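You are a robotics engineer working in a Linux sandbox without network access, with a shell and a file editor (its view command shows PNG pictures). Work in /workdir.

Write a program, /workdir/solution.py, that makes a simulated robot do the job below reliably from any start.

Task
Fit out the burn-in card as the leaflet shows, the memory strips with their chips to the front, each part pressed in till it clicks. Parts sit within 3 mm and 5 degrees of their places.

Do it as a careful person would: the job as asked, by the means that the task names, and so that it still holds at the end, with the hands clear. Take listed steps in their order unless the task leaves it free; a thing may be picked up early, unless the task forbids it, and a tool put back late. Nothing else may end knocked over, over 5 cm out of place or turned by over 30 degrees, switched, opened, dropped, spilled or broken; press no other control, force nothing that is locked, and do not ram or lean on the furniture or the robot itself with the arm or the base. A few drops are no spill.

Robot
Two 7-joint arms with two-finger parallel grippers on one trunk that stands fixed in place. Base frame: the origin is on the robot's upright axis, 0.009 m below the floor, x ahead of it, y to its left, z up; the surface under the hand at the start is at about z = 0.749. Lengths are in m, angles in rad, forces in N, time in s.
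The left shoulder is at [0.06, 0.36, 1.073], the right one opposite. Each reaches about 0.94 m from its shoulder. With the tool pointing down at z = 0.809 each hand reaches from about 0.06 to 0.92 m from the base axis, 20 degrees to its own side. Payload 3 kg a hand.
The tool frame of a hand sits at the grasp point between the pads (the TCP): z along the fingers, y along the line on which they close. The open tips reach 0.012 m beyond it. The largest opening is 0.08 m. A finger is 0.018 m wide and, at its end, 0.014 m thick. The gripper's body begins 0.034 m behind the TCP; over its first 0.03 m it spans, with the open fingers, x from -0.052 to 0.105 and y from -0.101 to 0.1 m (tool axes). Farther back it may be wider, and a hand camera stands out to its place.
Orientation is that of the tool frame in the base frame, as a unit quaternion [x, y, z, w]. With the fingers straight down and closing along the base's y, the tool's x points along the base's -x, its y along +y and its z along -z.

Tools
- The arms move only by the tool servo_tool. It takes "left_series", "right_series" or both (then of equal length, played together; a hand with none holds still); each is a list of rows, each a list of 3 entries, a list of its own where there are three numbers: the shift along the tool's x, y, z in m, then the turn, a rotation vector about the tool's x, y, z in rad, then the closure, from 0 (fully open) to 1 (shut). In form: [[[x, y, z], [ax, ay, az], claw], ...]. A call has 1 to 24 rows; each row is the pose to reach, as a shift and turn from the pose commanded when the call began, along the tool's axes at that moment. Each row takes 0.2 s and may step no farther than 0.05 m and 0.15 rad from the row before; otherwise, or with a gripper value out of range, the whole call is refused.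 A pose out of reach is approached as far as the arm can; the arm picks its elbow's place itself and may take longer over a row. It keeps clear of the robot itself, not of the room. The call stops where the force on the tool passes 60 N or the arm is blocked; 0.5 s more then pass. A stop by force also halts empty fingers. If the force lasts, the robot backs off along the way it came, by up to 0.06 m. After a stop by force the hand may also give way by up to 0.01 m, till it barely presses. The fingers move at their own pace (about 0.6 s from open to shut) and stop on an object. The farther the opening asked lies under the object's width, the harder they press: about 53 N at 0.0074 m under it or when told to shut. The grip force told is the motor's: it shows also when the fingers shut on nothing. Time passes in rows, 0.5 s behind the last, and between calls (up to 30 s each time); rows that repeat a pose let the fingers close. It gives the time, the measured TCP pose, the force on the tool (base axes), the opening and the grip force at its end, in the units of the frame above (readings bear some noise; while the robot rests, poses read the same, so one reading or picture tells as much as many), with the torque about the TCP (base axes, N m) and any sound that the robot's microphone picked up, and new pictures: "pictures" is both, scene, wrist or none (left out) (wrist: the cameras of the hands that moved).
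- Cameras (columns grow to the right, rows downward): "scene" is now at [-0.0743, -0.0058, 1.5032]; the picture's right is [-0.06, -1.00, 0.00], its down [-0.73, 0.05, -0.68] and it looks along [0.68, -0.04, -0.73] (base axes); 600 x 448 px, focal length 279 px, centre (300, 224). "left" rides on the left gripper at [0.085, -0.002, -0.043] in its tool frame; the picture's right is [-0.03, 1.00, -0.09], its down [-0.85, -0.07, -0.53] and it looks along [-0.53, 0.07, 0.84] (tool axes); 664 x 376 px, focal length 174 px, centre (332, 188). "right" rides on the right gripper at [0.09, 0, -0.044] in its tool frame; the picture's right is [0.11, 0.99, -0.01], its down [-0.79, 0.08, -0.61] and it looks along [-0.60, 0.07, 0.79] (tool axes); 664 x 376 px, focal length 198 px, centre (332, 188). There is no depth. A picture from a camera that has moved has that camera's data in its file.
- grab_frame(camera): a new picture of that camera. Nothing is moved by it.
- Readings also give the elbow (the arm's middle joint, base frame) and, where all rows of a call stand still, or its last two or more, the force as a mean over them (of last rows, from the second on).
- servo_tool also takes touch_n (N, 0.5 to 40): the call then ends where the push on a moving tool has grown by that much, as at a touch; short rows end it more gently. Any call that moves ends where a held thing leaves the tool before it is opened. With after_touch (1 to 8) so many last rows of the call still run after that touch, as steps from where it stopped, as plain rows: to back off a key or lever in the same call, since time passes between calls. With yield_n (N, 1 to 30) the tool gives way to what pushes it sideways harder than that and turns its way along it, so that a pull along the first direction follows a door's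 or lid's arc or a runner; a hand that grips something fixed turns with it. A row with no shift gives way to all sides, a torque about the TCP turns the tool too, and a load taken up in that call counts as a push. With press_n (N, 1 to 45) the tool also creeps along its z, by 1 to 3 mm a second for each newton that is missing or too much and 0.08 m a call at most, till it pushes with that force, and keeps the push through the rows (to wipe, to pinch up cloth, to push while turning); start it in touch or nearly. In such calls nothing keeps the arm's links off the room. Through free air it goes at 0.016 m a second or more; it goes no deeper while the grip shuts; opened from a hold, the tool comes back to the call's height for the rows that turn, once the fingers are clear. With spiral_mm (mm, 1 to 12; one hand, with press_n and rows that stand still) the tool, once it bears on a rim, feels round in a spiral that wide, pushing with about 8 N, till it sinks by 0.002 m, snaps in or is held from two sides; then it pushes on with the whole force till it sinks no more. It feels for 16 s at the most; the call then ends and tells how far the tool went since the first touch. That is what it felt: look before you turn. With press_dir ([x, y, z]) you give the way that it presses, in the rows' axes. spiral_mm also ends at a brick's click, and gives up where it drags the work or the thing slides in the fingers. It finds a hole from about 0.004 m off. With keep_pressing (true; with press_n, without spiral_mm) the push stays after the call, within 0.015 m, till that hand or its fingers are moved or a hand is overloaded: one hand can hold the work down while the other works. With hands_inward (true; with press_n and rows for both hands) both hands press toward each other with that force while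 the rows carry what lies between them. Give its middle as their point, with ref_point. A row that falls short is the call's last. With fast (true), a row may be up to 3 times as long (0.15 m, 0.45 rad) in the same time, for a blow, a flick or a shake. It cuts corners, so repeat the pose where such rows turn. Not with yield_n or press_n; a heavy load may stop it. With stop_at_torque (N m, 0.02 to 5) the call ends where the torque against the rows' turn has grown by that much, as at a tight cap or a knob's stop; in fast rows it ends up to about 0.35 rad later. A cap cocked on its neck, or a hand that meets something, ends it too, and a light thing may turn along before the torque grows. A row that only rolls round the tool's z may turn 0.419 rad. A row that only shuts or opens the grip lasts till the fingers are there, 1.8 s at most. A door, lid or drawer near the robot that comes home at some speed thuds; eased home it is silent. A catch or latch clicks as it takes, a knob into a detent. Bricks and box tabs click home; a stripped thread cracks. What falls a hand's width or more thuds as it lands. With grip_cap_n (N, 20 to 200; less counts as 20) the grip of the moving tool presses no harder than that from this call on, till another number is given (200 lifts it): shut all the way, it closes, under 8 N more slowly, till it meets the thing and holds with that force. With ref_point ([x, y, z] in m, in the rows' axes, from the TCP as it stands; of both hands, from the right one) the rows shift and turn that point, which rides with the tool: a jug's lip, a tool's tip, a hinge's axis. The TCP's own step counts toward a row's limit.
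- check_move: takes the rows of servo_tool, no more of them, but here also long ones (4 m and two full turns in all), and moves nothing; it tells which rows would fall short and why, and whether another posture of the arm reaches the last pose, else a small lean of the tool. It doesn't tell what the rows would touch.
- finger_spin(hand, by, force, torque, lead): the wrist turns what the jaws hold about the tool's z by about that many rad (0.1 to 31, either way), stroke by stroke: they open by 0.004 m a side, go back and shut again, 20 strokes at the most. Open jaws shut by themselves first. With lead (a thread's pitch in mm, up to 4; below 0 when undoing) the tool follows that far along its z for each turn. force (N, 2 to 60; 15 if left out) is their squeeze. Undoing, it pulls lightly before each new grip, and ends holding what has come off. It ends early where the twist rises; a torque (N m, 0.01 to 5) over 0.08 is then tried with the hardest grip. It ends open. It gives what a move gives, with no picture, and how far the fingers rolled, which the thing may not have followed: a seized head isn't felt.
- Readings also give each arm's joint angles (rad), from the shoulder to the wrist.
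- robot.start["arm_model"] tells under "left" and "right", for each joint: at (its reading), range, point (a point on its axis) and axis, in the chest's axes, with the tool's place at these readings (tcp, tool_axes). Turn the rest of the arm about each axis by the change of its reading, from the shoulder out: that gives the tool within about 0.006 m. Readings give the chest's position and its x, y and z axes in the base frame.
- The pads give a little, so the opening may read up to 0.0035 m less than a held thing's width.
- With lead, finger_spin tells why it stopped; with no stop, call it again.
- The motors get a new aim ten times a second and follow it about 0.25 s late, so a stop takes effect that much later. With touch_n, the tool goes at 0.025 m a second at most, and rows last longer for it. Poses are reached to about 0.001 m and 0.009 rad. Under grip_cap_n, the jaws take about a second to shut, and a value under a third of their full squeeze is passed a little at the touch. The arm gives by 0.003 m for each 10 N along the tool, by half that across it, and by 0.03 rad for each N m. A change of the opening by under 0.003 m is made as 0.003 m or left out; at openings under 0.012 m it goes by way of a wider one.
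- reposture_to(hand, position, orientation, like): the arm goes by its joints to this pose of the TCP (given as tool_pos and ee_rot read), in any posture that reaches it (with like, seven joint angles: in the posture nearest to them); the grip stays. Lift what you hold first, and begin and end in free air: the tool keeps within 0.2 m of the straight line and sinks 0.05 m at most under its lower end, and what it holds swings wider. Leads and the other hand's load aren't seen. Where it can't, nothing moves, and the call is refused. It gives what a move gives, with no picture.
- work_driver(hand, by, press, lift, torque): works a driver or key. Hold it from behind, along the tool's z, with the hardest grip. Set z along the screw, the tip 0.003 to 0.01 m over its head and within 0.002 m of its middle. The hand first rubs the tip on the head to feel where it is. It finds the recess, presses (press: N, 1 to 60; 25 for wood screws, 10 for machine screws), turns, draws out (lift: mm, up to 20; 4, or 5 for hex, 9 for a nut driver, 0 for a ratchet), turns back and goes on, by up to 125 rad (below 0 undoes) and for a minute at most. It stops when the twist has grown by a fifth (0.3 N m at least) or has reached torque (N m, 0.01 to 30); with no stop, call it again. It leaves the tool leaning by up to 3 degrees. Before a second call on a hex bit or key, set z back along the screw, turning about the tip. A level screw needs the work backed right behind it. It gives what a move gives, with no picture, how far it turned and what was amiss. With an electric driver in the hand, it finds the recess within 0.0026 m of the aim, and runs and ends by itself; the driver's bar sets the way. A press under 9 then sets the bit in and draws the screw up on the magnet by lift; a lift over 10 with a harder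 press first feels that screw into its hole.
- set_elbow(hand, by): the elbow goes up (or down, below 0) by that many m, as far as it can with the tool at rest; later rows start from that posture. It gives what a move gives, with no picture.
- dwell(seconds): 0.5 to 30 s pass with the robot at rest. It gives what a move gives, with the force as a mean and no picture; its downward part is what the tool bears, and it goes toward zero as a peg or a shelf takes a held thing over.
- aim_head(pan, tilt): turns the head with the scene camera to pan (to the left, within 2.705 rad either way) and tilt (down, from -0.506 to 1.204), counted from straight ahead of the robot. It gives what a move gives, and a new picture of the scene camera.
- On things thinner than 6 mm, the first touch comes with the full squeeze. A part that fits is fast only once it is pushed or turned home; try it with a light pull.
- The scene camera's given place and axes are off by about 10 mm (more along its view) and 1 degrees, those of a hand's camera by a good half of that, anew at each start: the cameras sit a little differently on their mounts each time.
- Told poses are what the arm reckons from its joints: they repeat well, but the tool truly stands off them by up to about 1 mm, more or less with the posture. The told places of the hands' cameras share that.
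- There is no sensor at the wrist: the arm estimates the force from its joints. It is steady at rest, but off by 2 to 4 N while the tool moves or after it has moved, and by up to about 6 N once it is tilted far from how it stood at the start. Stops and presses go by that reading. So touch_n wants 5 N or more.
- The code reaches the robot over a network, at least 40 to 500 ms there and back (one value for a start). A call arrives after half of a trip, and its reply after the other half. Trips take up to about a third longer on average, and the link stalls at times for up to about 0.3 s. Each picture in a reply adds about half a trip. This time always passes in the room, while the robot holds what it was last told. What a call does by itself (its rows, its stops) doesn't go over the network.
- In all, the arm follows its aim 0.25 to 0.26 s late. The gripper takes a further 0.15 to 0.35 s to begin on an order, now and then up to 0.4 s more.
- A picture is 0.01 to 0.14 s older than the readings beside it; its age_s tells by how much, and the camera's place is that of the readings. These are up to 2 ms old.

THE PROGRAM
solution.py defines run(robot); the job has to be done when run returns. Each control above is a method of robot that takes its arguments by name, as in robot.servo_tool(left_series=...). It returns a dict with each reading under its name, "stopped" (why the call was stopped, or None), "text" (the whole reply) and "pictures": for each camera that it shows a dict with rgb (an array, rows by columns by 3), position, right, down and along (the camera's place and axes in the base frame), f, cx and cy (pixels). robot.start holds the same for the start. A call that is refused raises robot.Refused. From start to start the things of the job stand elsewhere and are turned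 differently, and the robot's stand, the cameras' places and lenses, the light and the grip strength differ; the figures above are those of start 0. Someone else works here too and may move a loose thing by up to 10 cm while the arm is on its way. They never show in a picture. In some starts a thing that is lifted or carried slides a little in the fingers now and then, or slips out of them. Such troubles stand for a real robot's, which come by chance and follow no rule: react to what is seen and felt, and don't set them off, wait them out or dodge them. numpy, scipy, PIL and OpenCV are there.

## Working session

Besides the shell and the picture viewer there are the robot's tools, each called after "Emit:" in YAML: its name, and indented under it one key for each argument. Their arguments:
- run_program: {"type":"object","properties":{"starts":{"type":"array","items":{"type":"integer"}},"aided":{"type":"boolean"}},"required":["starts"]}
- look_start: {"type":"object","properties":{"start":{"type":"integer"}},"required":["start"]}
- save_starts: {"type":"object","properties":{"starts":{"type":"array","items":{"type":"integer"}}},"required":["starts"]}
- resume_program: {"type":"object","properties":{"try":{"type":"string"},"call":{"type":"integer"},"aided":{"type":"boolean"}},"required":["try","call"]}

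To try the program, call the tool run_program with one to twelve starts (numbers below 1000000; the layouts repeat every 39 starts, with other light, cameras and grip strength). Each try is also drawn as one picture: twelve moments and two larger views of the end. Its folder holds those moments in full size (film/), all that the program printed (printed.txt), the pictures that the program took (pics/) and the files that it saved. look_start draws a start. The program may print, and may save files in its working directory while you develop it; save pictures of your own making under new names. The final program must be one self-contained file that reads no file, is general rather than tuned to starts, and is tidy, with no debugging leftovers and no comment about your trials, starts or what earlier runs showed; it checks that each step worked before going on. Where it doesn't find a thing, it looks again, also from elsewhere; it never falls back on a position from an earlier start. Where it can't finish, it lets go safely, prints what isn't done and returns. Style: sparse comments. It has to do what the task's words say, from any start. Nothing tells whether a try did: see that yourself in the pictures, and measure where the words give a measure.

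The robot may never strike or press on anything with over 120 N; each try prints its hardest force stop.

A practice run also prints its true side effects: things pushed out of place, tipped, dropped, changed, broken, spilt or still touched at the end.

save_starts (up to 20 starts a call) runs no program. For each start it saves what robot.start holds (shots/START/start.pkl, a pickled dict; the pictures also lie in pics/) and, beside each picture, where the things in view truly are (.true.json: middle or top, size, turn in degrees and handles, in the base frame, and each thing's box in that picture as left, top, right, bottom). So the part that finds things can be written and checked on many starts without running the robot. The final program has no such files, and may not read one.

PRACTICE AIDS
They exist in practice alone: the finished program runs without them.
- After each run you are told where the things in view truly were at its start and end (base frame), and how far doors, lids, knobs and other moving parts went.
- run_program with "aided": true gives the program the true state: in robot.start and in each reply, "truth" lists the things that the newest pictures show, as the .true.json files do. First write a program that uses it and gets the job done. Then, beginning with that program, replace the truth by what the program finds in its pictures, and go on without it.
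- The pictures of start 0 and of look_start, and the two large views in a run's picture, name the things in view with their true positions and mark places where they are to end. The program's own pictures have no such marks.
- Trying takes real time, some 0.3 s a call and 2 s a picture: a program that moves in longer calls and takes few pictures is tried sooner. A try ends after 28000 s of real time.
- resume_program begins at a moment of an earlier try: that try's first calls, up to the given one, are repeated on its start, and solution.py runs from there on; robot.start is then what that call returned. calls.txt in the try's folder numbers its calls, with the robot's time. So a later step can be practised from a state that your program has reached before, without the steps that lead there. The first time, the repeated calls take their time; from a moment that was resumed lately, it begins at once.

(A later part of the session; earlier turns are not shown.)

```bash
cd /workdir && cat src/10_geometry.py src/20_models.py src/30_camera.py
```

```text
"""Fits out the burn-in card. Lengths are in mm, angles in degrees, poses are 4 x 4 matrices."""
import contextlib
import itertools
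from collections import namedtuple
from functools import cached_property, lru_cache

import cv2
import numpy as np
from scipy import ndimage
from scipy.spatial import ConvexHull
from scipy.spatial.transform import Rotation

X, Y, Z = np.eye(3)
CORNERS = np.array(list(itertools.product((-1, 1), repeat=3)))
norm = np.linalg.norm
SIGHTS = np.array([v / norm(v) for v in itertools.product(range(-3, 4), repeat=3) if max(np.abs(v)) == 3])


class Trouble(Exception):
    """A step didn't work out."""


# ---------------------------------------------------------------- geometry

def unit(v):
    return v / (norm(v, axis=-1, keepdims=True) + 1e-12)


def turn(vector):
    return Rotation.from_rotvec(vector, degrees=True).as_matrix()


def turn_of(R):
    return Rotation.from_matrix(R).as_rotvec(degrees=True)


def frame(p=(0, 0, 0), R=np.eye(3)):
    p = np.asarray(p, float)
    T = np.zeros(np.broadcast_shapes(p.shape[:-1], R.shape[:-2]) + (4, 4))
    T[..., :3, :3], T[..., :3, 3], T[..., 3, 3] = R, p, 1
    return T


def inv(T):
    return np.linalg.inv(T)


def apply(T, points):
    return points @ np.swapaxes(T[..., :3, :3], -1, -2) + (T[..., None, :3, 3] if T.ndim > 2 else T[:3, 3])


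def shifted(T, by):
    return frame(T[..., :3, 3] + by, T[..., :3, :3])


def nudged(T, x):
    """T shifted by x[:3] and turned about its own origin by x[3:6]."""
    return frame(T[..., :3, 3] + x[..., :3], turn(x[..., 3:6]) @ T[..., :3, :3])


def difference(A, B):
    return np.concatenate([A[..., :3, 3] - B[:3, 3], turn_of(A[..., :3, :3] @ B[:3, :3].T)], -1)


def heading(v):
    return np.degrees(np.arctan2(v[..., 1], v[..., 0]))


def wrap(degrees):
    return (degrees + 180) % 360 - 180


def angle(a, b, axis):
    return np.degrees(np.arctan2((np.cross(a, b) * axis).sum(-1), (a * b).sum(-1)))


def swing(a, b):
    """The shortest turn from direction a to direction b."""
    axis = np.cross(a, b)
    return unit(axis) * np.degrees(np.arctan2(norm(axis), a @ b))


def tool(azimuth, tilt=0):
    """Tool axes with the camera toward azimuth; a tilt over 0 raises the camera."""
    return turn(Z * azimuth) @ turn(-Y * tilt) @ np.diag([1., -1, -1])


def box(x, y, low, high, width, depth, bevel=0):
    half = np.array([width, depth, high - low]) / 2
    points = np.vstack([CORNERS * (half - bevel * (1 - e)) for e in np.eye(3)]) if bevel else CORNERS * half
    return points + [x, y, (low + high) / 2]


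def rod(x, y, low, high, radius):
    a = np.arange(12) * np.pi / 6
    return np.vstack([np.c_[x + radius * np.cos(a), y + radius * np.sin(a), 0 * a + z] for z in (low, high)])


def solve(residuals, x, prior, spread, soft, rounds=3):
    """Robust least squares with x held near prior by spread; gives x and its covariance."""
    for _ in range(rounds):
        r = residuals(x)
        J = np.array([residuals(x + e * .01) - r for e in np.eye(len(x))]).T / .01
        weighted = J.T / (1 + (r / soft) ** 2)
        cov = inv(weighted @ J + np.diag(np.power(spread, -2.)))
        x = x - cov @ (weighted @ r + (x - prior) / np.square(spread))
    return x, cov


class Shape:
    """Convex solids, each as (material, corner points), with samples along their edges."""

    def __init__(self, solids, scale=1., spacing=1.5):
        self.solids = [(material, points * scale) for material, points in solids]
        self.materials, self.spacing = sorted({material for material, _ in solids}), spacing
        self.hulls = [ConvexHull(points) for _, points in self.solids]
        self.corners = np.vstack([points for _, points in self.solids])
        planes = [np.unique(hull.equations.round(5), axis=0) for hull in self.hulls]
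        self.planes = np.vstack(planes)
        self.first = np.cumsum([0] + [len(p) for p in planes])[:-1]
        rows = []
        for (material, points), hull in zip(self.solids, self.hulls):
            for face, side in itertools.product(range(0 if material in FAINT else hull.nsimplex), range(3)):
                other = hull.neighbors[face, side]
                n1, n2 = hull.equations[[face, other], :3]
                if other < face or n1 @ n2 > .999:
                    continue
                a, b = points[np.delete(hull.simplices[face], side)]
                count = int(norm(b - a) / spacing + .3)
                rows += [[*(a + (b - a) * (k + .5) / count), *unit(b - a), *n1, *n2, material in BY_HUE]
                         for k in range(count)]
        self.edge, self.along, self.n1, self.n2, by_hue = np.split(np.reshape(rows, (-1, 13)), [3, 6, 9, 12], 1)
        self.by_hue = by_hue[:, 0] > 0

    def depth(self, points):
        """How deep each point lies in each solid."""
        return -np.maximum.reduceat(points @ self.planes[:, :3].T + self.planes[:, 3], self.first, 1)

    def hides(self, points, eye):
        a = points @ self.planes[:, :3].T + self.planes[:, 3] + .02
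        b = self.planes[:, :3] @ eye + self.planes[:, 3] + .02
        t = a / (a - b + 1e-12)
        enter = np.maximum.reduceat(np.where(b < a, t, 0), self.first, 1)
        leave = np.minimum.reduceat(np.where(b >= a, t, 1), self.first, 1)
        return (np.maximum(enter, 0) < leave).any(1)

    def visible_edges(self, eye):
        sight = unit(eye - self.edge)
        a, b = (sight * self.n1).sum(1), (sight * self.n2).sum(1)
        crease = ~self.by_hue & (a > .3) & (b > .3) & ((self.n1 * self.n2).sum(1) < .5)
        k = np.flatnonzero((a * b < 0) | crease)
        return k[~self.hides(self.edge[k], eye)]

    @cached_property
    def resting_sides(self):
        """The normals of the hull's broad sides over which the origin lies."""
        hull = ConvexHull(self.corners)
        a, b, c = np.moveaxis(self.corners[hull.simplices], 1, 0)
        normals, offsets = hull.equations[:, :3], hull.equations[:, 3]
        stable = (offsets - offsets[:, None] * normals @ normals.T).max(1) < .01
        return normals[stable & (norm(np.cross(b - a, c - a), axis=1) > hull.area / 25)]

    @cached_property
    def aspects(self):
        """Samples of the faces and of the edges, and the area or length that each stands for from each of SIGHTS."""
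        random, points, areas, materials = np.random.default_rng(0), [], [], []
        density = 2500 / sum(hull.area for hull in self.hulls)
        for (material, corners), hull in zip(self.solids, self.hulls):
            for (a, b, c), plane in zip(corners[hull.simplices], hull.equations):
                area = norm(np.cross(b - a, c - a)) / 2
                count = int(area * density) + 1
                points += list(random.dirichlet([1, 1, 1], count) @ [a, b, c])
                areas += [plane[:3] * area / count] * count
                materials += [self.materials.index(material)] * count
        points, materials = np.array(points), np.array(materials)
        seen = np.maximum(SIGHTS @ np.transpose(areas), 0) * [~self.hides(points, sight * 500) for sight in SIGHTS]
        faces, face_weights = thin_out(np.c_[points, materials * 1e3], seen, 150)
        seen = np.array([np.bincount(self.visible_edges(sight * 500), minlength=len(self.edge)) for sight in SIGHTS])
        edges, edge_weights = thin_out(np.c_[self.edge, abs(self.along) * 1e3], seen * self.spacing, 110)
        return points[faces], materials[faces], face_weights, self.edge[edges], self.along[edges], edge_weights


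def thin_out(points, weights, count):
    """Evenly spread picks among the points, each with the weights of the points nearest to it."""
    used = weights.astype(bool).mean(0) > .03
    picks, distance, owner = [], np.where(used, np.inf, 0), np.zeros(len(points), int)
    while len(picks) < count and distance.any():
        picks.append(distance.argmax())
        away = norm(points - points[picks[-1]], axis=1)
        owner[away < distance] = len(picks) - 1
        distance = np.minimum(distance, away)
    return picks, ((weights * used) @ np.eye(len(picks))[owner]).astype(np.float32)


# ---------------------------------------------------------------- the things, at their nominal size

COLOURS = {'mat': (110, 138, 165), 'base': (130, 130, 135), 'board': (45, 100, 62), 'slot': (40, 40, 40), 'hole': (85, 85, 85),
           'white': (200, 200, 200), 'jack': (175, 60, 50), 'orange': (220, 120, 48), 'brown': (175, 100, 52),
           'yellow': (225, 190, 48), 'red': (208, 52, 56), 'brass': (210, 170, 65), 'navy': (30, 55, 120),
           'dark': (52, 52, 54), 'green': (30, 105, 56), 'steel': (150, 150, 150), 'alloy': (135, 150, 165),
           'grey': (145, 148, 158)}
METALS = {'steel', 'alloy', 'brass'}
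FAINT = {'base', 'board', 'hole'}
BY_HUE = {'slot', 'brown', 'orange', 'yellow', 'red', 'brass', 'green'}
CHIPS = np.arange(-3.5, 4) * 15.12

# A part's z points away from its socket; its origin is the middle of its body.
MODELS = {
    'strip': [('green', box(0, .7, -15, 15, 132.8, 1.2)), ('white', box(31, 1.3, -2.3, 10.2, 40.5, .2))]
             + [('dark', box(x, -.55, -4.1, 10, 10.4, 1.3)) for x in CHIPS],
    'relay': [('orange', box(0, 0, -11.4, 11.4, 22.8, 16.2, 1.3)), ('dark', box(0, 0, -17.4, -11, 18, 12))],
    'fuse': [('yellow', box(0, 0, -6.1, 3.3, 17.6, 4, .4)), ('yellow', box(0, 0, 3.3, 6.1, 18.6, 4.9, .4))]
            + [('steel', box(x, 0, -12.8, -5.5, 5.3, .8)) for x in (-4.6, 4.6)],
    'flash': [('brown', box(0, 0, -6.9, 6.8, 31, 26.9, 1.4)), ('navy', box(0, 0, -8.8, -6.9, 34, 27.8)),
              ('dark', box(0, 0, -15, -8.8, 26, 18)), ('dark', box(0, 0, 6, 7.05, 19.1, 14.1))]
             + [('steel', box(x, 0, 6, 7.4, 3.7, 18)) for x in (-11.25, 11.25)],
    'sink': [('alloy', box(0, 0, -11, -7, 28, 28))] + [('alloy', box(0, 4.35 * k, -7, 11, 28, 2)) for k in range(-3, 4)],
    'link': [('red', box(0, 0, -8.9, 8.9, 28.9, 9, 2.1))] + [('brass', rod(x, 0, -18.4, -8.4, 1.75)) for x in (-9.5, 9.5)],
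    'holder': [('grey', box(0, 0, 0, 5, 198.3, 105.1)), ('grey', box(-79.4, 26.6, 5, 10, 19.4, 25.4))]
              + [('grey', box(x, 26.6, 5, 10, 25.3, 33.4)) for x in (20.6, 75.4)]
              + [('grey', box(x, -31, 5, 15, 10, 29.7)) for x in (-75, -25)]
              + [('grey', box(x, -31, 5, 12, 7.4, 21.5)) for x in (30, 75)],
}

# The leaflet's steps: part, and the middle of each socket's mouth in the card's frame (z from its board).
STEPS = [('strip', [(-22, y, 8.1) for y in (70, 45, 20, -5)]),
         ('relay', [(83, 60, 7.3)]),
         ('fuse', [(83, 22, 7.8), (83, -5, 7.8)]),
         ('flash', [(-76, -52, 7.3), (-26, -52, 7.3)]),
         ('sink', [(24, -52, 5.9)]),
         ('link', [(77, -36, 9.5), (77, -64, 9.5)])]
# Heights over the mat of the card's board and of the middle of a strip in its rack.
BOARD, RACKED = 13.8, 20.8
# How far each part goes into its socket, and the size of the body by which it is held.
PLUNGE = {'strip': 6.8, 'relay': 6, 'fuse': 6.5, 'flash': 6.2, 'sink': 3.9, 'link': 9.5}
BODY = {'strip': (132.8, 2.4, 30), 'relay': (22.8, 16.2, 22.8), 'fuse': (18.2, 4.4, 12.1),
        'flash': (31, 26.9, 13.7), 'sink': (28, 28, 22), 'link': (28.9, 9, 17.8)}


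def card_solids():
    solids = [('base', box(0, 0, -BOARD, -1.6, 208, 169)), ('board', box(0, 0, -1.6, 0, 206, 166))]
    sockets = {'strip': ('slot', 139.8, 8.3, None), 'relay': ('white', 25, 19, (19, 13)),
               'fuse': ('white', 21.4, 8.2, None), 'flash': ('white', 33, 25, (27, 19)), 'sink': ('slot', 34.6, 34.6, None)}
    latch = box(0, 0, 0, 21.8, 4.3, 7.3)
    for kind, mouths in STEPS:
        for x, y, z in mouths:
            if kind == 'link':
                solids += [('jack', rod(x + side * 9.5, y, 0, z, 6.1)) for side in (-1, 1)]
                continue
            material, width, depth, hole = sockets[kind]
            solids.append((material, box(x, y, 0, z, width, depth)))
            if hole:
                solids.append(('hole', box(x, y, z, z + .01, *hole)))
            if kind == 'strip':
                solids += [('white', apply(frame([x + side * 70, y, -1.6], turn(Y * side * 10.6)), latch))
                           for side in (-1, 1)]
    return solids


def hand_solids(gap):
    """The hand in its tool frame; the last four solids are the fingers."""
    solids = [np.vstack([box(0, 0, -35, -34, 36, 196), box(0, 0, -100, -50, 62, 204)]),
              box(-38, 0, -100, -45.5, 28, 34), rod(0, 0, -220, -100, 56),
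              apply(frame([87, 0, -43], turn(-Y * 34)), box(0, 0, -28, 0, 27, 32)),
              np.vstack([box(30, 0, -95, -78, 1, 24), box(85, 0, -72, -58, 1, 24)])]
    for side in (-1, 1):
        root = box(0, side * (gap / 2 + 8.5), -10, -9, 18, 12)
        solids += [box(0, side * (gap / 2 + 7), -9.5, 12, 18, 14),
                   np.vstack([root, box(0, side * (gap / 2 + 20), -36, -30, 21, 14)])]
    return solids


# ---------------------------------------------------------------- pictures

class Camera:
    """What is learnt about a camera: the error of its told pose, its colour balance and the mat's look."""

    def __init__(self):
        self.error = np.zeros(6)
        self.gain = np.ones(3, np.float32)
        self.mat = np.array(COLOURS['mat'])


class Shot:
    def __init__(self, picture, camera, base):
        self.rgb, self.f, self.camera = picture['rgb'], picture['f'], camera
        self.open = np.ones(self.rgb.shape[:2], np.uint8)
        self.centre = np.array([picture['cx'], picture['cy']]) - .5
        axes = np.array([picture['right'], picture['down'], picture['along']]).T
        self.told = base @ frame(np.array(picture['position']) * 1000, turn(turn_of(axes)))
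        self.correct(camera.error)

    def correct(self, error):
        self.pose = self.told @ frame(error[:3], turn(error[3:]))
        self.eye = self.pose[:3, 3]
        lens = np.array([[self.f, 0, self.centre[0]], [0, self.f, self.centre[1]], [0, 0, 1]])
        self.matrix = lens @ inv(self.pose)[:3]

    def project(self, points):
        q = points @ self.matrix[:, :3].T + self.matrix[:, 3]
        return q[..., :2] / np.maximum(q[..., 2:], 1)

    def sees(self, points):
        ahead = (points - self.eye) @ self.pose[:3, 2] > 20
        return ahead & (sample(self.open, self.project(points)[None], cv2.INTER_NEAREST)[0] > 0)

    def paint(self, image, points, value):
        if ((points - self.eye) @ self.pose[:3, 2]).max() > 20:
            outline = cv2.convexHull(np.clip(self.project(points) * 16, -3e5, 3e5).astype(np.int32))
            cv2.fillConvexPoly(image, outline, value, shift=4)

    def flatten(self, image, T, cell, half):
        """The image as it would lie on T's xy plane, half cells to each side of its origin."""
        H = self.matrix @ T @ np.array([[cell, 0, -cell * half[0]], [0, cell, -cell * half[1]], [0, 0, 0], [0, 0, 1]])
        size = 2 * int(half[0]) + 1, 2 * int(half[1]) + 1
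        flat = cv2.warpPerspective(image, H, size, flags=cv2.INTER_LINEAR | cv2.WARP_INVERSE_MAP)
        flat[np.add.outer(np.arange(size[1]) * H[2, 1], np.arange(size[0]) * H[2, 0]) + H[2, 2] < 20] = 0
        return flat

    def cover(self, solids):
        """Takes the solids out of the open part of the view."""
        mask = np.ones_like(self.open)
        for points in solids:
            self.paint(mask, points, 0)
        self.open &= cv2.erode(mask, np.ones((5, 5), np.uint8), borderValue=0)

    @cached_property
    def bare(self):
        """1 where the bare mat shows."""
        r, g, b = cv2.split(np.log((cv2.blur(self.rgb, (3, 3)) + 5.) / (self.camera.mat + 5)))
        mask = (abs(r - g) < .07) & (abs(g - b) < .05) & (g > -.5) & (g < .25)
        return cv2.morphologyEx(mask * self.open, cv2.MORPH_OPEN, None)

    @lru_cache(40)
    def smooth(self):
        return cv2.GaussianBlur(np.sqrt(self.rgb * self.camera.gain + 8) * 16, (0, 0), .6)


def sample(image, uv, how=cv2.INTER_LINEAR):
    return cv2.remap(image, np.asarray(uv, np.float32), None, how)


def match_edges(shot, shape, T, reach):
    """Edge samples of the shape with the nearest image edge to each, and how many were looked for."""
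    k = shape.visible_edges(apply(inv(T), shot.eye))
    if len(k):
        k = k[shot.sees(apply(T, shape.edge[k]))]
    if not len(k):
        return np.zeros((0, 3)), np.zeros((0, 2)), np.zeros((0, 2)), 0
    uv = shot.project(apply(T, shape.edge[k]))
    along = unit(shot.project(apply(T, shape.edge[k] + shape.along[k] * .1)) - uv)
    across = along[:, ::-1] * [1, -1]
    steps = np.arange(-reach - .5, reach + .51, .125)
    line, image = uv[:, None] + across[:, None] * steps[:, None], shot.smooth()
    profile = sum(sample(image, line + along[:, None] * side, cv2.INTER_CUBIC) for side in (-.7, 0, .7)) / 3
    hue = shape.by_hue[k]
    profile[hue] = 1.5 * (profile[hue] - profile[hue].mean(2, keepdims=True))
    slope, steps = norm(profile[:, 8:] - profile[:, :-8], axis=2), steps[5:-5]
    peaks = slope[:, 1:-1] * ((slope[:, 1:-1] >= slope[:, 2:]) & (slope[:, 1:-1] > slope[:, :-2]))
    best = (peaks * np.exp(-.5 * (steps / reach) ** 2)).argmax(1)
    found = peaks[np.arange(len(k)), best] > 6
    return shape.edge[k][found], (uv + across * steps[best, None])[found], across[found], len(k)


def misses(shots, matches, T, scale=1.):
    return np.concatenate([((shot.project(apply(T, points * scale)) - uv) * across).sum(1)
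                           for shot, (points, uv, across, _) in zip(shots, matches)])


def agreement(errors, matches):
    return (abs(errors) < .6).sum() / max(sum(match[3] for match in matches), 10)


def fit_edges(shots, shape, start, spread, axes=np.eye(3), reaches=(2, 1.5, 1.2, 1.2)):
    """Refines a pose within spread (along axes); also gives the share of the edges that agree."""
    basis, x, T = np.kron(np.eye(2), axes), np.zeros(6), start
    for reach in reaches:
        matches = [match_edges(shot, shape, T, reach) for shot in shots]
        x, _ = solve(lambda v: misses(shots, matches, nudged(start, basis @ v)), x, 0, spread, reach / 4, 2)
        T = nudged(start, basis @ x)
    return T, agreement(misses(shots, matches, T), matches)
```

```bash
cd /workdir && cat src/35_card.py src/38_room.py src/40_parts.py
```

```text
# ---------------------------------------------------------------- finding the card

def opponent(rgb):
    r, g, b = cv2.split(np.sqrt(cv2.GaussianBlur(rgb.astype(np.float32), (0, 0), .8)))
    return cv2.merge([(r + g + b) / 3, 2 * (r - g), 2 * (g - b)])


@lru_cache
def card_drawing():
    drawing = np.full((301, 301, 3), COLOURS['mat'], np.uint8)
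    for material, points in card_solids():
        outline = cv2.convexHull(((points[points[:, 2] < 10, :2] + 150) * 16).astype(np.int32))
        cv2.fillConvexPoly(drawing, outline, COLOURS[material], shift=4)
    return opponent(drawing)


def match_patch(shot, image, T, scale, middle, half, reach, cell):
    """How like the card's drawing around middle the picture gets within reach, and where."""
    half, reach = np.array(half) // cell, reach // cell
    patch = sample(card_drawing(), np.dstack(np.meshgrid(*[np.arange(-h, h + 1) * cell for h in half])) + middle + 150)
    T = T @ frame(np.r_[middle, 7] * scale)
    flat = shot.flatten(image, T, cell * scale, half + reach)
    _, likeness, _, place = cv2.minMaxLoc(cv2.matchTemplate(flat, patch, cv2.TM_CCOEFF_NORMED))
    return likeness, apply(T, np.r_[np.subtract(place, reach), 0] * cell * scale)


def spot_card(shot, T, reach):
    """The card's apparent pose and scale within reach of T, and the likeness."""
    image = opponent(shot.rgb)
    stages = [(range(-180, 180, 6), (.88, .97, 1.06), reach)] if reach > 50 else []
    for yaws, scales, reach in stages + [((-4, -2, 0, 2, 4), np.arange(.8, 1.16, .03), 45)]:
        tries = [(T @ frame(R=turn(Z * yaw)), scale) for yaw, scale in itertools.product(yaws, scales)]
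        likeness, place, T, scale = max((match_patch(shot, image, *each, (0, 0), (108, 90), reach, 3) + each
                                         for each in tries), key=lambda found: found[0])
        T = frame([*place[:2], T[2, 3]], T[:3, :3])
    return T, scale, likeness


def match_sockets(shot, T):
    """Points of the card and where the picture shows them, in the form of match_edges."""
    T, scale, _ = spot_card(shot, T, 45)
    image, middles = opponent(shot.rgb), [(-76, -52), (-26, -52), (24, -52), (77, -50), (83, 8), (83, 58)]
    places = [match_patch(shot, image, T, scale, middle, (20, 22), 11, 1)[1] for middle in middles]
    points = np.c_[middles, np.full(6, 7)]
    return np.repeat(points, 2, 0), np.repeat(shot.project(np.array(places)), 2, 0), np.tile(np.eye(2), (6, 1)), 12


def calibrate(shots, T, scale, scale_spread):
    """Finds a camera's error and colour balance with the card's pose and scale; also gives the share of agreeing edges."""
    def residuals(x):
        for k, shot in enumerate(shots):
            shot.correct(x[7:13] + np.r_[x[13 + 3 * k:16 + 3 * k], 0, 0, 0])
        return misses(shots, matches, nudged(T, x), x[6] / 100)

    def card_at(x):
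        return nudged(T, x) @ np.diag([x[6] / 100] * 3 + [1])

    card, camera = Shape(card_solids(), spacing=2), shots[0].camera
    x = prior = np.r_[np.zeros(6), scale * 100, np.zeros(6 + 3 * len(shots))]
    spread = [30, 30, 30, .001, .001, 10, scale_spread, 10, 10, 10, 1, 1, 1] + [.1] * 3 * len(shots)
    matches = [match_sockets(shot, T) for shot in shots]
    for soft in (20, 4, 2, 1):
        x, _ = solve(residuals, x, prior, spread, soft)
    residuals(x)
    rims = apply(card_at(x), np.array([(u, v, 7.3) for u in (-84, -76, -68, -34, -26, -18) for v in (-63, -41)]))
    white = np.median(np.vstack([sample(shot.rgb, shot.project(rims)[None])[0] for shot in shots]), 0)
    camera.gain = (200 / np.maximum(white, 40)).astype(np.float32)
    for reach in (3, 2, 1.5, 1.2, 1.2):
        residuals(x)
        matches = [match_edges(shot, card, card_at(x), reach) for shot in shots]
        x, _ = solve(residuals, x, prior, spread, reach / 4)
    camera.error = x[7:13]
    return nudged(T, x), x[6] / 100, agreement(residuals(x), matches)


# ---------------------------------------------------------------- what is in the way

def stereo(a, b):
    """Points seen in two shots, the second from a little to the right of the first."""
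    right = unit(b.eye - a.eye)
    down = unit(np.cross(a.pose[:3, 2], right))
    height, width = a.open.shape
    lens = np.array([[a.f, 0, width / 2 + 80], [0, a.f, height / 2], [0, 0, 1]])
    rays = np.array([right, down, np.cross(right, down)]).T @ inv(lens)
    images, masks, slopes = [], [], []
    for shot in (a, b):
        image = np.dstack([cv2.GaussianBlur(np.sqrt(shot.rgb * 255.).astype(np.uint8), (0, 0), .6), shot.open])
        image = cv2.warpPerspective(image, shot.matrix[:, :3] @ rays, (width + 80, height),
                                    flags=cv2.INTER_CUBIC | cv2.WARP_INVERSE_MAP, borderMode=cv2.BORDER_REPLICATE)
        images.append(image[..., :3].copy())
        masks.append(image[..., 3].copy())
        slopes.append(cv2.Sobel(images[-1], cv2.CV_32F, 1, 0))
    matcher = cv2.StereoSGBM_create(0, 80, 5, 600, 4800, 1, 31, 10, 40, 2, cv2.STEREO_SGBM_MODE_HH)
    shift = matcher.compute(*images) / 16
    v, u = np.indices(shift.shape)
    partner = np.dstack([u - shift, v])
    p, q = slopes[0], sample(slopes[1], partner)
    pq, pp, qq = (cv2.blur(product.sum(2), (5, 5)) for product in (p * q, p * p, q * q))
    good = (shift > a.f / 10) & (masks[0] * sample(masks[1], partner) > 0) & (pq > .6 * np.sqrt((pp + 150) * (qq + 150)))
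    return a.eye + np.dstack([u, v, good])[good] @ rays.T * a.f * norm(b.eye - a.eye) / shift[good, None]


def carve(points, shots):
    """Drops the points through which a shot sees the mat."""
    for shot in shots:
        u, v = np.clip(shot.project(points) + .5, 0, np.subtract(shot.bare.shape[::-1], 1)).astype(int).T
        points = points[shot.bare[v, u] == 0]
    return points


def without_strays(points, table):
    """Drops small clusters that hang in the air."""
    cells = ((points - points.min(0)) / 8).astype(int)
    filled = np.zeros(cells.max(0) + 1, bool)
    filled[tuple(cells.T)] = True
    clusters = ndimage.label(filled, np.ones((3, 3, 3)))[0][tuple(cells.T)]
    return points[np.bincount(clusters, np.where(points[:, 2] < table + 30, 200, 1))[clusters] >= 200]


class Relief:
    """A height map."""

    def __init__(self, low, high, cell, heights=-1e3):
        self.low, self.high, self.cell = np.array(low), np.array(high), cell
        self.heights = np.full(((self.high - self.low) / cell).astype(int), heights, np.float32)

    def cells(self, points):
        return tuple(np.clip(((points[..., k] - self.low[k]) / self.cell + .5).astype(int), 0, size - 1)
                     for k, size in enumerate(self.heights.shape))

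    def add_points(self, points):
        np.maximum.at(self.heights, self.cells(points), points[:, 2].astype(np.float32))
        return self

    def add_solids(self, solids):
        for points in solids:
            window = tuple(slice(k.min(), k.max() + 1) for k in self.cells(points))
            planes = ConvexHull(points).equations
            side = (np.dstack(np.mgrid[window]) * self.cell + self.low) @ planes[:, :2].T + planes[:, 3] - .3
            up = planes[:, 2] > .01
            top = (-side[..., up] / planes[up, 2]).min(2)
            top[(side + top[..., None] * planes[:, 2]).max(2) > .01] = -1e3
            self.heights[window] = np.maximum(self.heights[window], top)
        return self

    def grown(self, margin):
        disc = cv2.getStructuringElement(cv2.MORPH_ELLIPSE, (2 * round(margin / self.cell) + 1,) * 2)
        return Relief(self.low, self.high, self.cell, cv2.dilate(self.heights, disc) + margin)

    def depth(self, points):
        return self.heights[self.cells(points)] - points[..., 2]


# ---------------------------------------------------------------- finding the parts

TONES = (36, 36, 24)
FLAT = (3, 3, .3, .01, .01, 2)
BOTH_WAYS = frame(R=turn([0 * Z, 180 * Z]))
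FACES_UP = turn([[0, 0, 0], [90, 0, 0], [0, 90, 0], [180, 0, 0], [-90, 0, 0], [0, -90, 0]])


def tone_of(rgb):
    r, g, b = np.moveaxis(np.log(rgb + 14 + .25 * rgb.max(-1, keepdims=True)), -1, 0)
    bins = (r - g + 1) / .07, (g - b + 1) / .07, (np.log(rgb.mean(-1) + 14) - 2.6) / .14
    return np.ravel_multi_index([k.astype(int) for k in bins], TONES, mode='clip')


def tone_shares(tones):
    counts = np.bincount(tones.ravel(), minlength=np.prod(TONES)).reshape(TONES) / max(tones.size, 1)
    return ndimage.gaussian_filter(counts, .7).ravel().astype(np.float32)


@lru_cache
def tones_of(material):
    """How often a material shows each tone under varied dye, shade and glare."""
    random, count, colour = np.random.default_rng(0), 200000, np.array(COLOURS[material])
    dyed = np.maximum(random.normal(colour, .035 * colour + .1 * np.ptp(colour), (count, 3)), 0)
    shade = np.exp(random.uniform(*((-1.7, .6) if material in METALS else (-1.2, .2)), (count, 1)))
    glare = random.exponential(40 if colour.max() > 150 else 15, (count, 1))
    return tone_shares(tone_of(np.minimum(np.hypot(dyed * shade, glare), 300)))


def colour_odds(shot, materials, known, surroundings, window=np.s_[:, :]):
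    """Log odds that each pixel shows each material, and neither the surroundings nor one of the known solids."""
    tones = tone_of(np.maximum((shot.smooth()[window] / 16) ** 2 - 8, 0))
    usual = tone_shares(tones[surroundings[window] > 0])[tones] + 2e-5
    for material in {material for material, _ in known} - METALS:
        cover = np.zeros_like(shot.open)
        for points in (points for other, points in known if other == material):
            shot.paint(cover, points, 1)
        usual += cv2.dilate(cover, None)[window] * tones_of(material)[tones]
    odds = [np.log(np.clip(tones_of(material)[tones] / usual, .7 if material in METALS else .1, 10)) for material in materials]
    return np.array(odds) * shot.open[window]


def edge_field(image):
    """The strength (up to 1) and doubled direction of the edge at each pixel."""
    dx, dy = np.atleast_3d(cv2.Sobel(image, -1, 1, 0), cv2.Sobel(image, -1, 0, 1))
    xx, xy, yy = (dx * dx).sum(2), (dx * dy).sum(2), (dy * dy).sum(2)
    return np.dstack([yy - xx, -2 * xy]) / (xx + yy + 3000)[..., None]


class Evidence:
    """Rates poses of a shape near a place by colours and edges."""

    def __init__(self, shots, shape, place, known):
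        self.shape, self.views = shape, []
        radius = norm(shape.corners, axis=1).max() + 45
        for shot in shots:
            if not shot.sees(place + 25 * CORNERS).any():
                continue
            outline = shot.project(place + CORNERS * [radius, radius, 25])
            low, high = np.clip([outline.min(0), outline.max(0)], 0, shot.open.shape[::-1]).astype(int)
            window = np.s_[low[1]:high[1], low[0]:high[0]]
            surroundings = shot.open.copy()
            shot.paint(surroundings, place + rod(0, 0, -5, 15, radius - 42), 0)
            odds = colour_odds(shot, shape.materials, known, surroundings, window)
            field = edge_field(shot.smooth()[window]) * shot.open[window][..., None]
            matrix = shot.matrix - np.outer([*low, 0], shot.matrix[2])
            self.views.append((shot.eye, matrix, odds, field))

    @lru_cache(4)
    def blurred(self, blur):
        return [(cv2.GaussianBlur(np.vstack(odds), (0, 0), blur), cv2.GaussianBlur(field, (0, 0), blur))
                for _, _, odds, field in self.views]

    def rate(self, poses, blur):
        """Sums the colour odds over the faces and the agreement along the edges, as a mean over the views."""
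        faces, materials, areas, edges, along, lengths = self.shape.aspects
        points = np.c_[np.vstack([faces, edges, along]), np.arange(len(faces) + 2 * len(edges)) < len(faces) + len(edges)]
        colours = outlines = np.zeros(len(poses))
        for (eye, matrix, odds, _), (stack, field) in zip(self.views, self.blurred(blur)):
            sight = (np.einsum('ni,nij->nj', eye - poses[:, :3, 3], poses[:, :3, :3]) @ SIGHTS.T).argmax(1)
            q = np.swapaxes(matrix @ poses, 0, 1).astype(np.float32) @ points.T.astype(np.float32)
            f, e, a = np.split(q, [len(faces), len(faces) + len(edges)], 2)
            rows = np.clip(f[1] / f[2], 0, odds.shape[1] - 1) + (materials * odds.shape[1]).astype(np.float32)
            colours = colours + (cv2.remap(stack, f[0] / f[2], rows, cv2.INTER_LINEAR) * areas[sight]).sum(1)
            uv = e[:2] / e[2]
            du, dv = a[:2] - uv * a[2]
            c, s = cv2.split(cv2.remap(field, *uv, cv2.INTER_LINEAR))
            found = (c * (du * du - dv * dv) + 2 * s * du * dv) / (du * du + dv * dv + 1)
            outlines = outlines + ((found - .15) * lengths[sight]).sum(1)
        return (colours + 8 * outlines) / max(len(self.views), 1)


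def search_poses(evidence, seeds, spread, table=0, axes=np.eye(3), free=1):
    """Climbs from the seeds along the free axes, dropping the worse ones; gives the best distinct poses."""
    random, size = np.random.default_rng(0), np.ptp(evidence.shape.corners, axis=0)
    steps = np.r_[1, 1, 1, [160 / norm(size)] * 3] * free * np.kron(np.eye(2), axes)
    corners = evidence.shape.corners[ConvexHull(evidence.shape.corners).vertices]
    scores = np.concatenate([evidence.rate(seeds[k:k + 1000], 2) for k in range(0, len(seeds), 1000)])
    seeds = seeds[np.argsort(-scores)[:200]]
    for keep, children, strides, blur in ((60, 6, (spread, spread / 2, 2, 2), 2), (24, 14, (2, 2, 1.5, 1.5), 1.4),
                                          (5, 24, (1.2, 1, .8, .6, .4, .3), .7)):
        for stride in strides:
            moves = random.normal(0, stride, (len(seeds) * children, 7))
            moves[::children] = 0
            tries = nudged(np.repeat(seeds, children, 0), moves[:, :6] @ steps.T)
            tries = tries @ frame(R=turn(moves[:, 6:] * X * np.min(free) * 80 / norm(size[1:])))
            sunk = np.maximum(table - 1.5 - (tries[:, 2, :3] @ corners.T).min(1) - tries[:, 2, 3], 0)
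            scores = (evidence.rate(tries, blur) - 40 * sunk).reshape(len(seeds), children)
            seeds = tries[np.arange(len(seeds)) * children + scores.argmax(1)]
        ranked, kept = seeds[np.argsort(-scores.max(1))], []
        while len(ranked) and len(kept) < keep:
            kept.append(ranked[0])
            alike = (ranked[:, :3, 2] @ ranked[0, :3, 2] > .96) & (abs(ranked[:, :3, 0] @ ranked[0, :3, 0]) > .96)
            ranked = ranked[~alike | (norm(ranked[:, :3, 3] - ranked[0, :3, 3], axis=1) > 2.5)]
        seeds = np.array(kept)
    return seeds


def levelled(shape, T):
    """The pose turned so that the shape lies on the nearest side on which it can rest."""
    normals = shape.resting_sides @ T[:3, :3].T
    return nudged(T, np.r_[0, 0, 0, swing(normals[normals[:, 2].argmin()], -Z)])


def best_fit(shots, evidence, poses, spread, axes=np.eye(3)):
    """Fits the poses to the edges, then shakes the best one out of any false hold."""
    fits = [fit_edges(shots, evidence.shape, T, spread, axes) for T in poses]
    ratings = evidence.rate(np.array([T for T, _ in fits]), .7)
    best = fits[np.argmax(ratings / (abs(ratings).max() + 1) + [share for _, share in fits])]
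    for shake in np.random.default_rng(0).normal(0, .6, (10, 6)) * np.minimum(spread, 3) @ np.kron(np.eye(2), axes).T:
        if .3 < best[1] < .72:
            fit = fit_edges(shots, evidence.shape, nudged(best[0], shake), spread, axes)
            best = max(best, fit, key=lambda each: each[1])
    return best


def resting_poses(shape, place, faces, offsets, pitch):
    rests = frame(np.outer(-(faces[:, 2] @ shape.corners.T).min(1), Z), faces)
    yaws = frame(place, turn(np.outer(range(0, 360, pitch), Z)))
    return (yaws[:, None, None] @ frame(list(itertools.product(*offsets)))[:, None] @ rests).reshape(-1, 4, 4)


def locate(shots, shape, place, table, known):
    """The likeliest pose of a part lying near the place, and the share of its edges that agree."""
    if np.ptp(shape.corners) > 100:
        seeds = resting_poses(shape, place, FACES_UP[[1, 4]], ((-18, 0, 18), range(-30, 31, 6), (-3, 12)), 8)
    else:
        seeds = resting_poses(shape, place, FACES_UP, ((-6, 0, 6), (-6, 0, 6), (-4, 2, 10)), 15)
    evidence = Evidence(shots[::2], shape, place, known)
    T, share = best_fit(shots, evidence, search_poses(evidence, seeds, 4, table), [2, 2, 2, 8, 8, 8])
    rest, rest_share = best_fit(shots, evidence, [levelled(shape, T)], [2, 2, 2, .01, .01, 8])
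    return (rest, rest_share) if rest_share > share - .05 and norm(difference(rest, T)[3:]) < 15 else (T, share)


def locate_holder(shots, shape, place, table):
    seeds = resting_poses(shape, [*place[:2], table], FACES_UP[:1], (range(-30, 31, 10), range(-30, 31, 10), [0]), 6)
    evidence = Evidence(shots[::2], shape, place, ())
    T = search_poses(evidence, seeds, 4, free=[1, 1, 0, 0, 0, 1])[0]
    return max((fit_edges(shots, shape, T @ way, FLAT) for way in BOTH_WAYS), key=lambda fit: fit[1])


def stripes(grey):
    fine = 12 * (cv2.GaussianBlur(grey, (0, 0), .5) - cv2.GaussianBlur(grey, (0, 0), .9))
    order = norm(cv2.GaussianBlur(edge_field(fine[..., None]), (0, 0), 1.5), axis=2)
    return 5 * cv2.morphologyEx(order, cv2.MORPH_OPEN, np.ones((12, 12))) ** 2


def likely_places(shots, kind, middle, reach, known):
    """Places within reach where the kind's colour, or the heat sink's fins, stand out; the best first."""
    material, cell = MODELS[kind][0][0], 2.5
    size = {'holder': 55, 'strip': 40, 'fuse': 4}.get(kind, 7) / cell
    levels, half = (5, 14, 22, 30), int(reach / cell)
    sums = np.zeros((len(levels), 2 * half + 1, 2 * half + 1, 2), np.float32)
    for shot in shots:
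        v, u = np.indices(shot.open.shape)
        steepness = np.maximum(-np.dstack([u, v, shot.open]) @ inv(shot.matrix[:, :3])[2], 0)
        weight = np.minimum(220 * steepness / (shot.eye[2] - middle[2]), 1.2) ** 4 * shot.open
        look = shot.smooth()[..., 1] if kind == 'sink' else np.maximum(colour_odds(shot, [material], known, shot.open)[0], -.5)
        image = np.dstack([look, weight]).astype(np.float32)
        for total, level in zip(sums, levels):
            value, weight = cv2.split(shot.flatten(image, frame(middle + level * Z), cell / 2, [2 * half] * 2))
            total += cv2.pyrDown(np.dstack([(stripes(value) if kind == 'sink' else value) * weight, weight]))
    means = sums[..., 0] / (sums[..., 1] + .3)
    scores = np.max([cv2.GaussianBlur(mean, (0, 0), size) - cv2.GaussianBlur(mean, (0, 0), 2.5 * size) for mean in means], 0)
    v, u = np.nonzero((scores == ndimage.maximum_filter(scores, 17)) & (scores > .03) & (means.max(0) > -.3))
    offsets = np.c_[u - half, v - half, 0 * u + 5] * cell
    return middle + offsets[np.argsort(-scores[v, u] / (1 + (norm(offsets, axis=1) / (.7 * reach)) ** 4))]


def greenness(shot):
    r, g, b = cv2.split(shot.smooth())
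    return np.clip((g - np.maximum(r, b)) / 8, 0, 1)


def standing_strips(shots, place, table, scale):
    """The poses of the upright strips near the place, found by their bright top edges."""
    greens, lines, strips = [greenness(shot) for shot in shots], [], []
    ridges = [green * np.minimum(.3 + cv2.morphologyEx(green * shot.smooth()[..., 1], cv2.MORPH_TOPHAT, np.ones((5, 5))) / 25, 1)
              for shot, green in zip(shots, greens)]
    for level in range(29, 52, 2):
        middle = np.r_[place[:2], table + level]
        total, count = cv2.split(sum(shot.flatten(np.dstack([ridge * shot.open, shot.open]), frame(middle), 1, (140, 140))
                                     for shot, ridge in zip(shots, ridges)))
        mean = total / np.maximum(count, .6 * len(shots))
        for yaw in np.arange(0, 180, .75):
            rows = cv2.warpAffine(mean, cv2.getRotationMatrix2D((140, 140), yaw, 1), mean.shape)
            rows = cv2.blur(rows, (2 * int(67 * scale) + 1, 1), borderType=cv2.BORDER_CONSTANT)
            lines += [(rows[v].max(), frame(middle, turn(Z * yaw)) @ frame([rows[v].argmax() - 140, v - 140, -14 * scale]))
                      for v in np.flatnonzero(rows.max(1) > .65)]
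    chips = np.array([(x, 0, z) for x in CHIPS for z in (2, 5)]) * scale
    for _, T in sorted(lines, key=lambda line: -line[0]):
        if all(abs((T - other)[:3, 3] @ other[:3, 1]) > 12 for other in strips):
            sides = [(unit(shot.eye - T[:3, 3]) @ T[:3, 1], sample(green, shot.project(apply(T, chips))[None]).mean())
                     for shot, green in zip(shots, greens)]
            vote = sum(side ** 3 * (green - .4) for side, green in sides)
            strips.append(T @ frame(R=turn(Z * 180 * (vote < 0))))
    return strips


def refine_strips(shots, shape, strips, racked):
    """Fits the upright strips, either way round, to shots of their two sides; racked is their height in the rack."""
    masks, fits = [shot.open for shot in shots], []
    for T in strips:
        for shot, mask in zip(shots, masks):
            nearer = [other for other in strips if (other - T)[:3, 3] @ T[:3, 1] * ((shot.eye - T[:3, 3]) @ T[:3, 1]) > 0]
            shot.open = mask.copy()
            shot.cover([apply(other, shape.corners) for other in nearer] + [apply(T, box(0, 0, -18, -8, 140, 3))])
        rises, spread = ([racked - T[2, 3]], [2, 2, .05, .5, .05, 1]) if abs(racked - T[2, 3]) < 5.5 else ([-2, 0, 2], [2] * 6)
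        starts = T @ frame(list(itertools.product([0], (-1, 0, 1), rises)))[:, None] @ BOTH_WAYS
        T, share = best_fit(shots, Evidence(shots, shape, T[:3, 3], ()), starts.reshape(-1, 4, 4), spread, T[:3, :3])
        fits.append((nudged(T @ frame(4 * Z), np.r_[0, 0, 0, swing(T[:3, 2], Z)]) @ frame(-4 * Z), share))
    for shot, mask in zip(shots, masks):
        shot.open = mask
    return fits


def change(before, after):
    """The share of the view in which the mat got covered between two shots from one place."""
    differs = (abs(np.log(before.smooth() / after.smooth())).max(2) > .1) * before.bare * after.open
    return cv2.morphologyEx(differs, cv2.MORPH_OPEN, np.ones((11, 11))).mean()


def locate_held(shots, shape, poses, mismatch, play):
    """A part's pose in the tool frame, from the other hand's shots, which share a shift of about the mismatch.

    It may have slid from one of the poses, and turned between the pads by up to the play."""
    def residuals(x):
        for shot in shots:
            shot.correct(shot.camera.error + np.r_[x[6:], 0, 0, 0])
        return misses(shots, matches, nudged(T, x))

    slides = itertools.product(range(-6, 7, 3), [0], range(-6, 13, 3), [0], range(-play, play + 1, 8), [0])
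    slides, spread = nudged(np.eye(4), np.array(list(slides))), [2, 1, 2, 1, .3 + play / 10, 1]
    evidence = Evidence(shots, shape, poses[0][:3, 3], ())
    found = search_poses(evidence, np.vstack([slides @ T for T in poses]), 1.5, free=[1, .2, 1, 0, play / 48, 0])
    T, _ = best_fit(shots, evidence, [*poses, *found], spread)
    x = np.zeros(9)
    for reach in (4, 3, 2, 1.5, 1.2):
        matches = [match_edges(shot, shape, nudged(T, x), reach) for shot in shots]
        x, _ = solve(residuals, x, 0, spread + [mismatch] * 3, reach / 4)
        errors = residuals(x)
    return nudged(T, x), agreement(errors * .7, matches)
```

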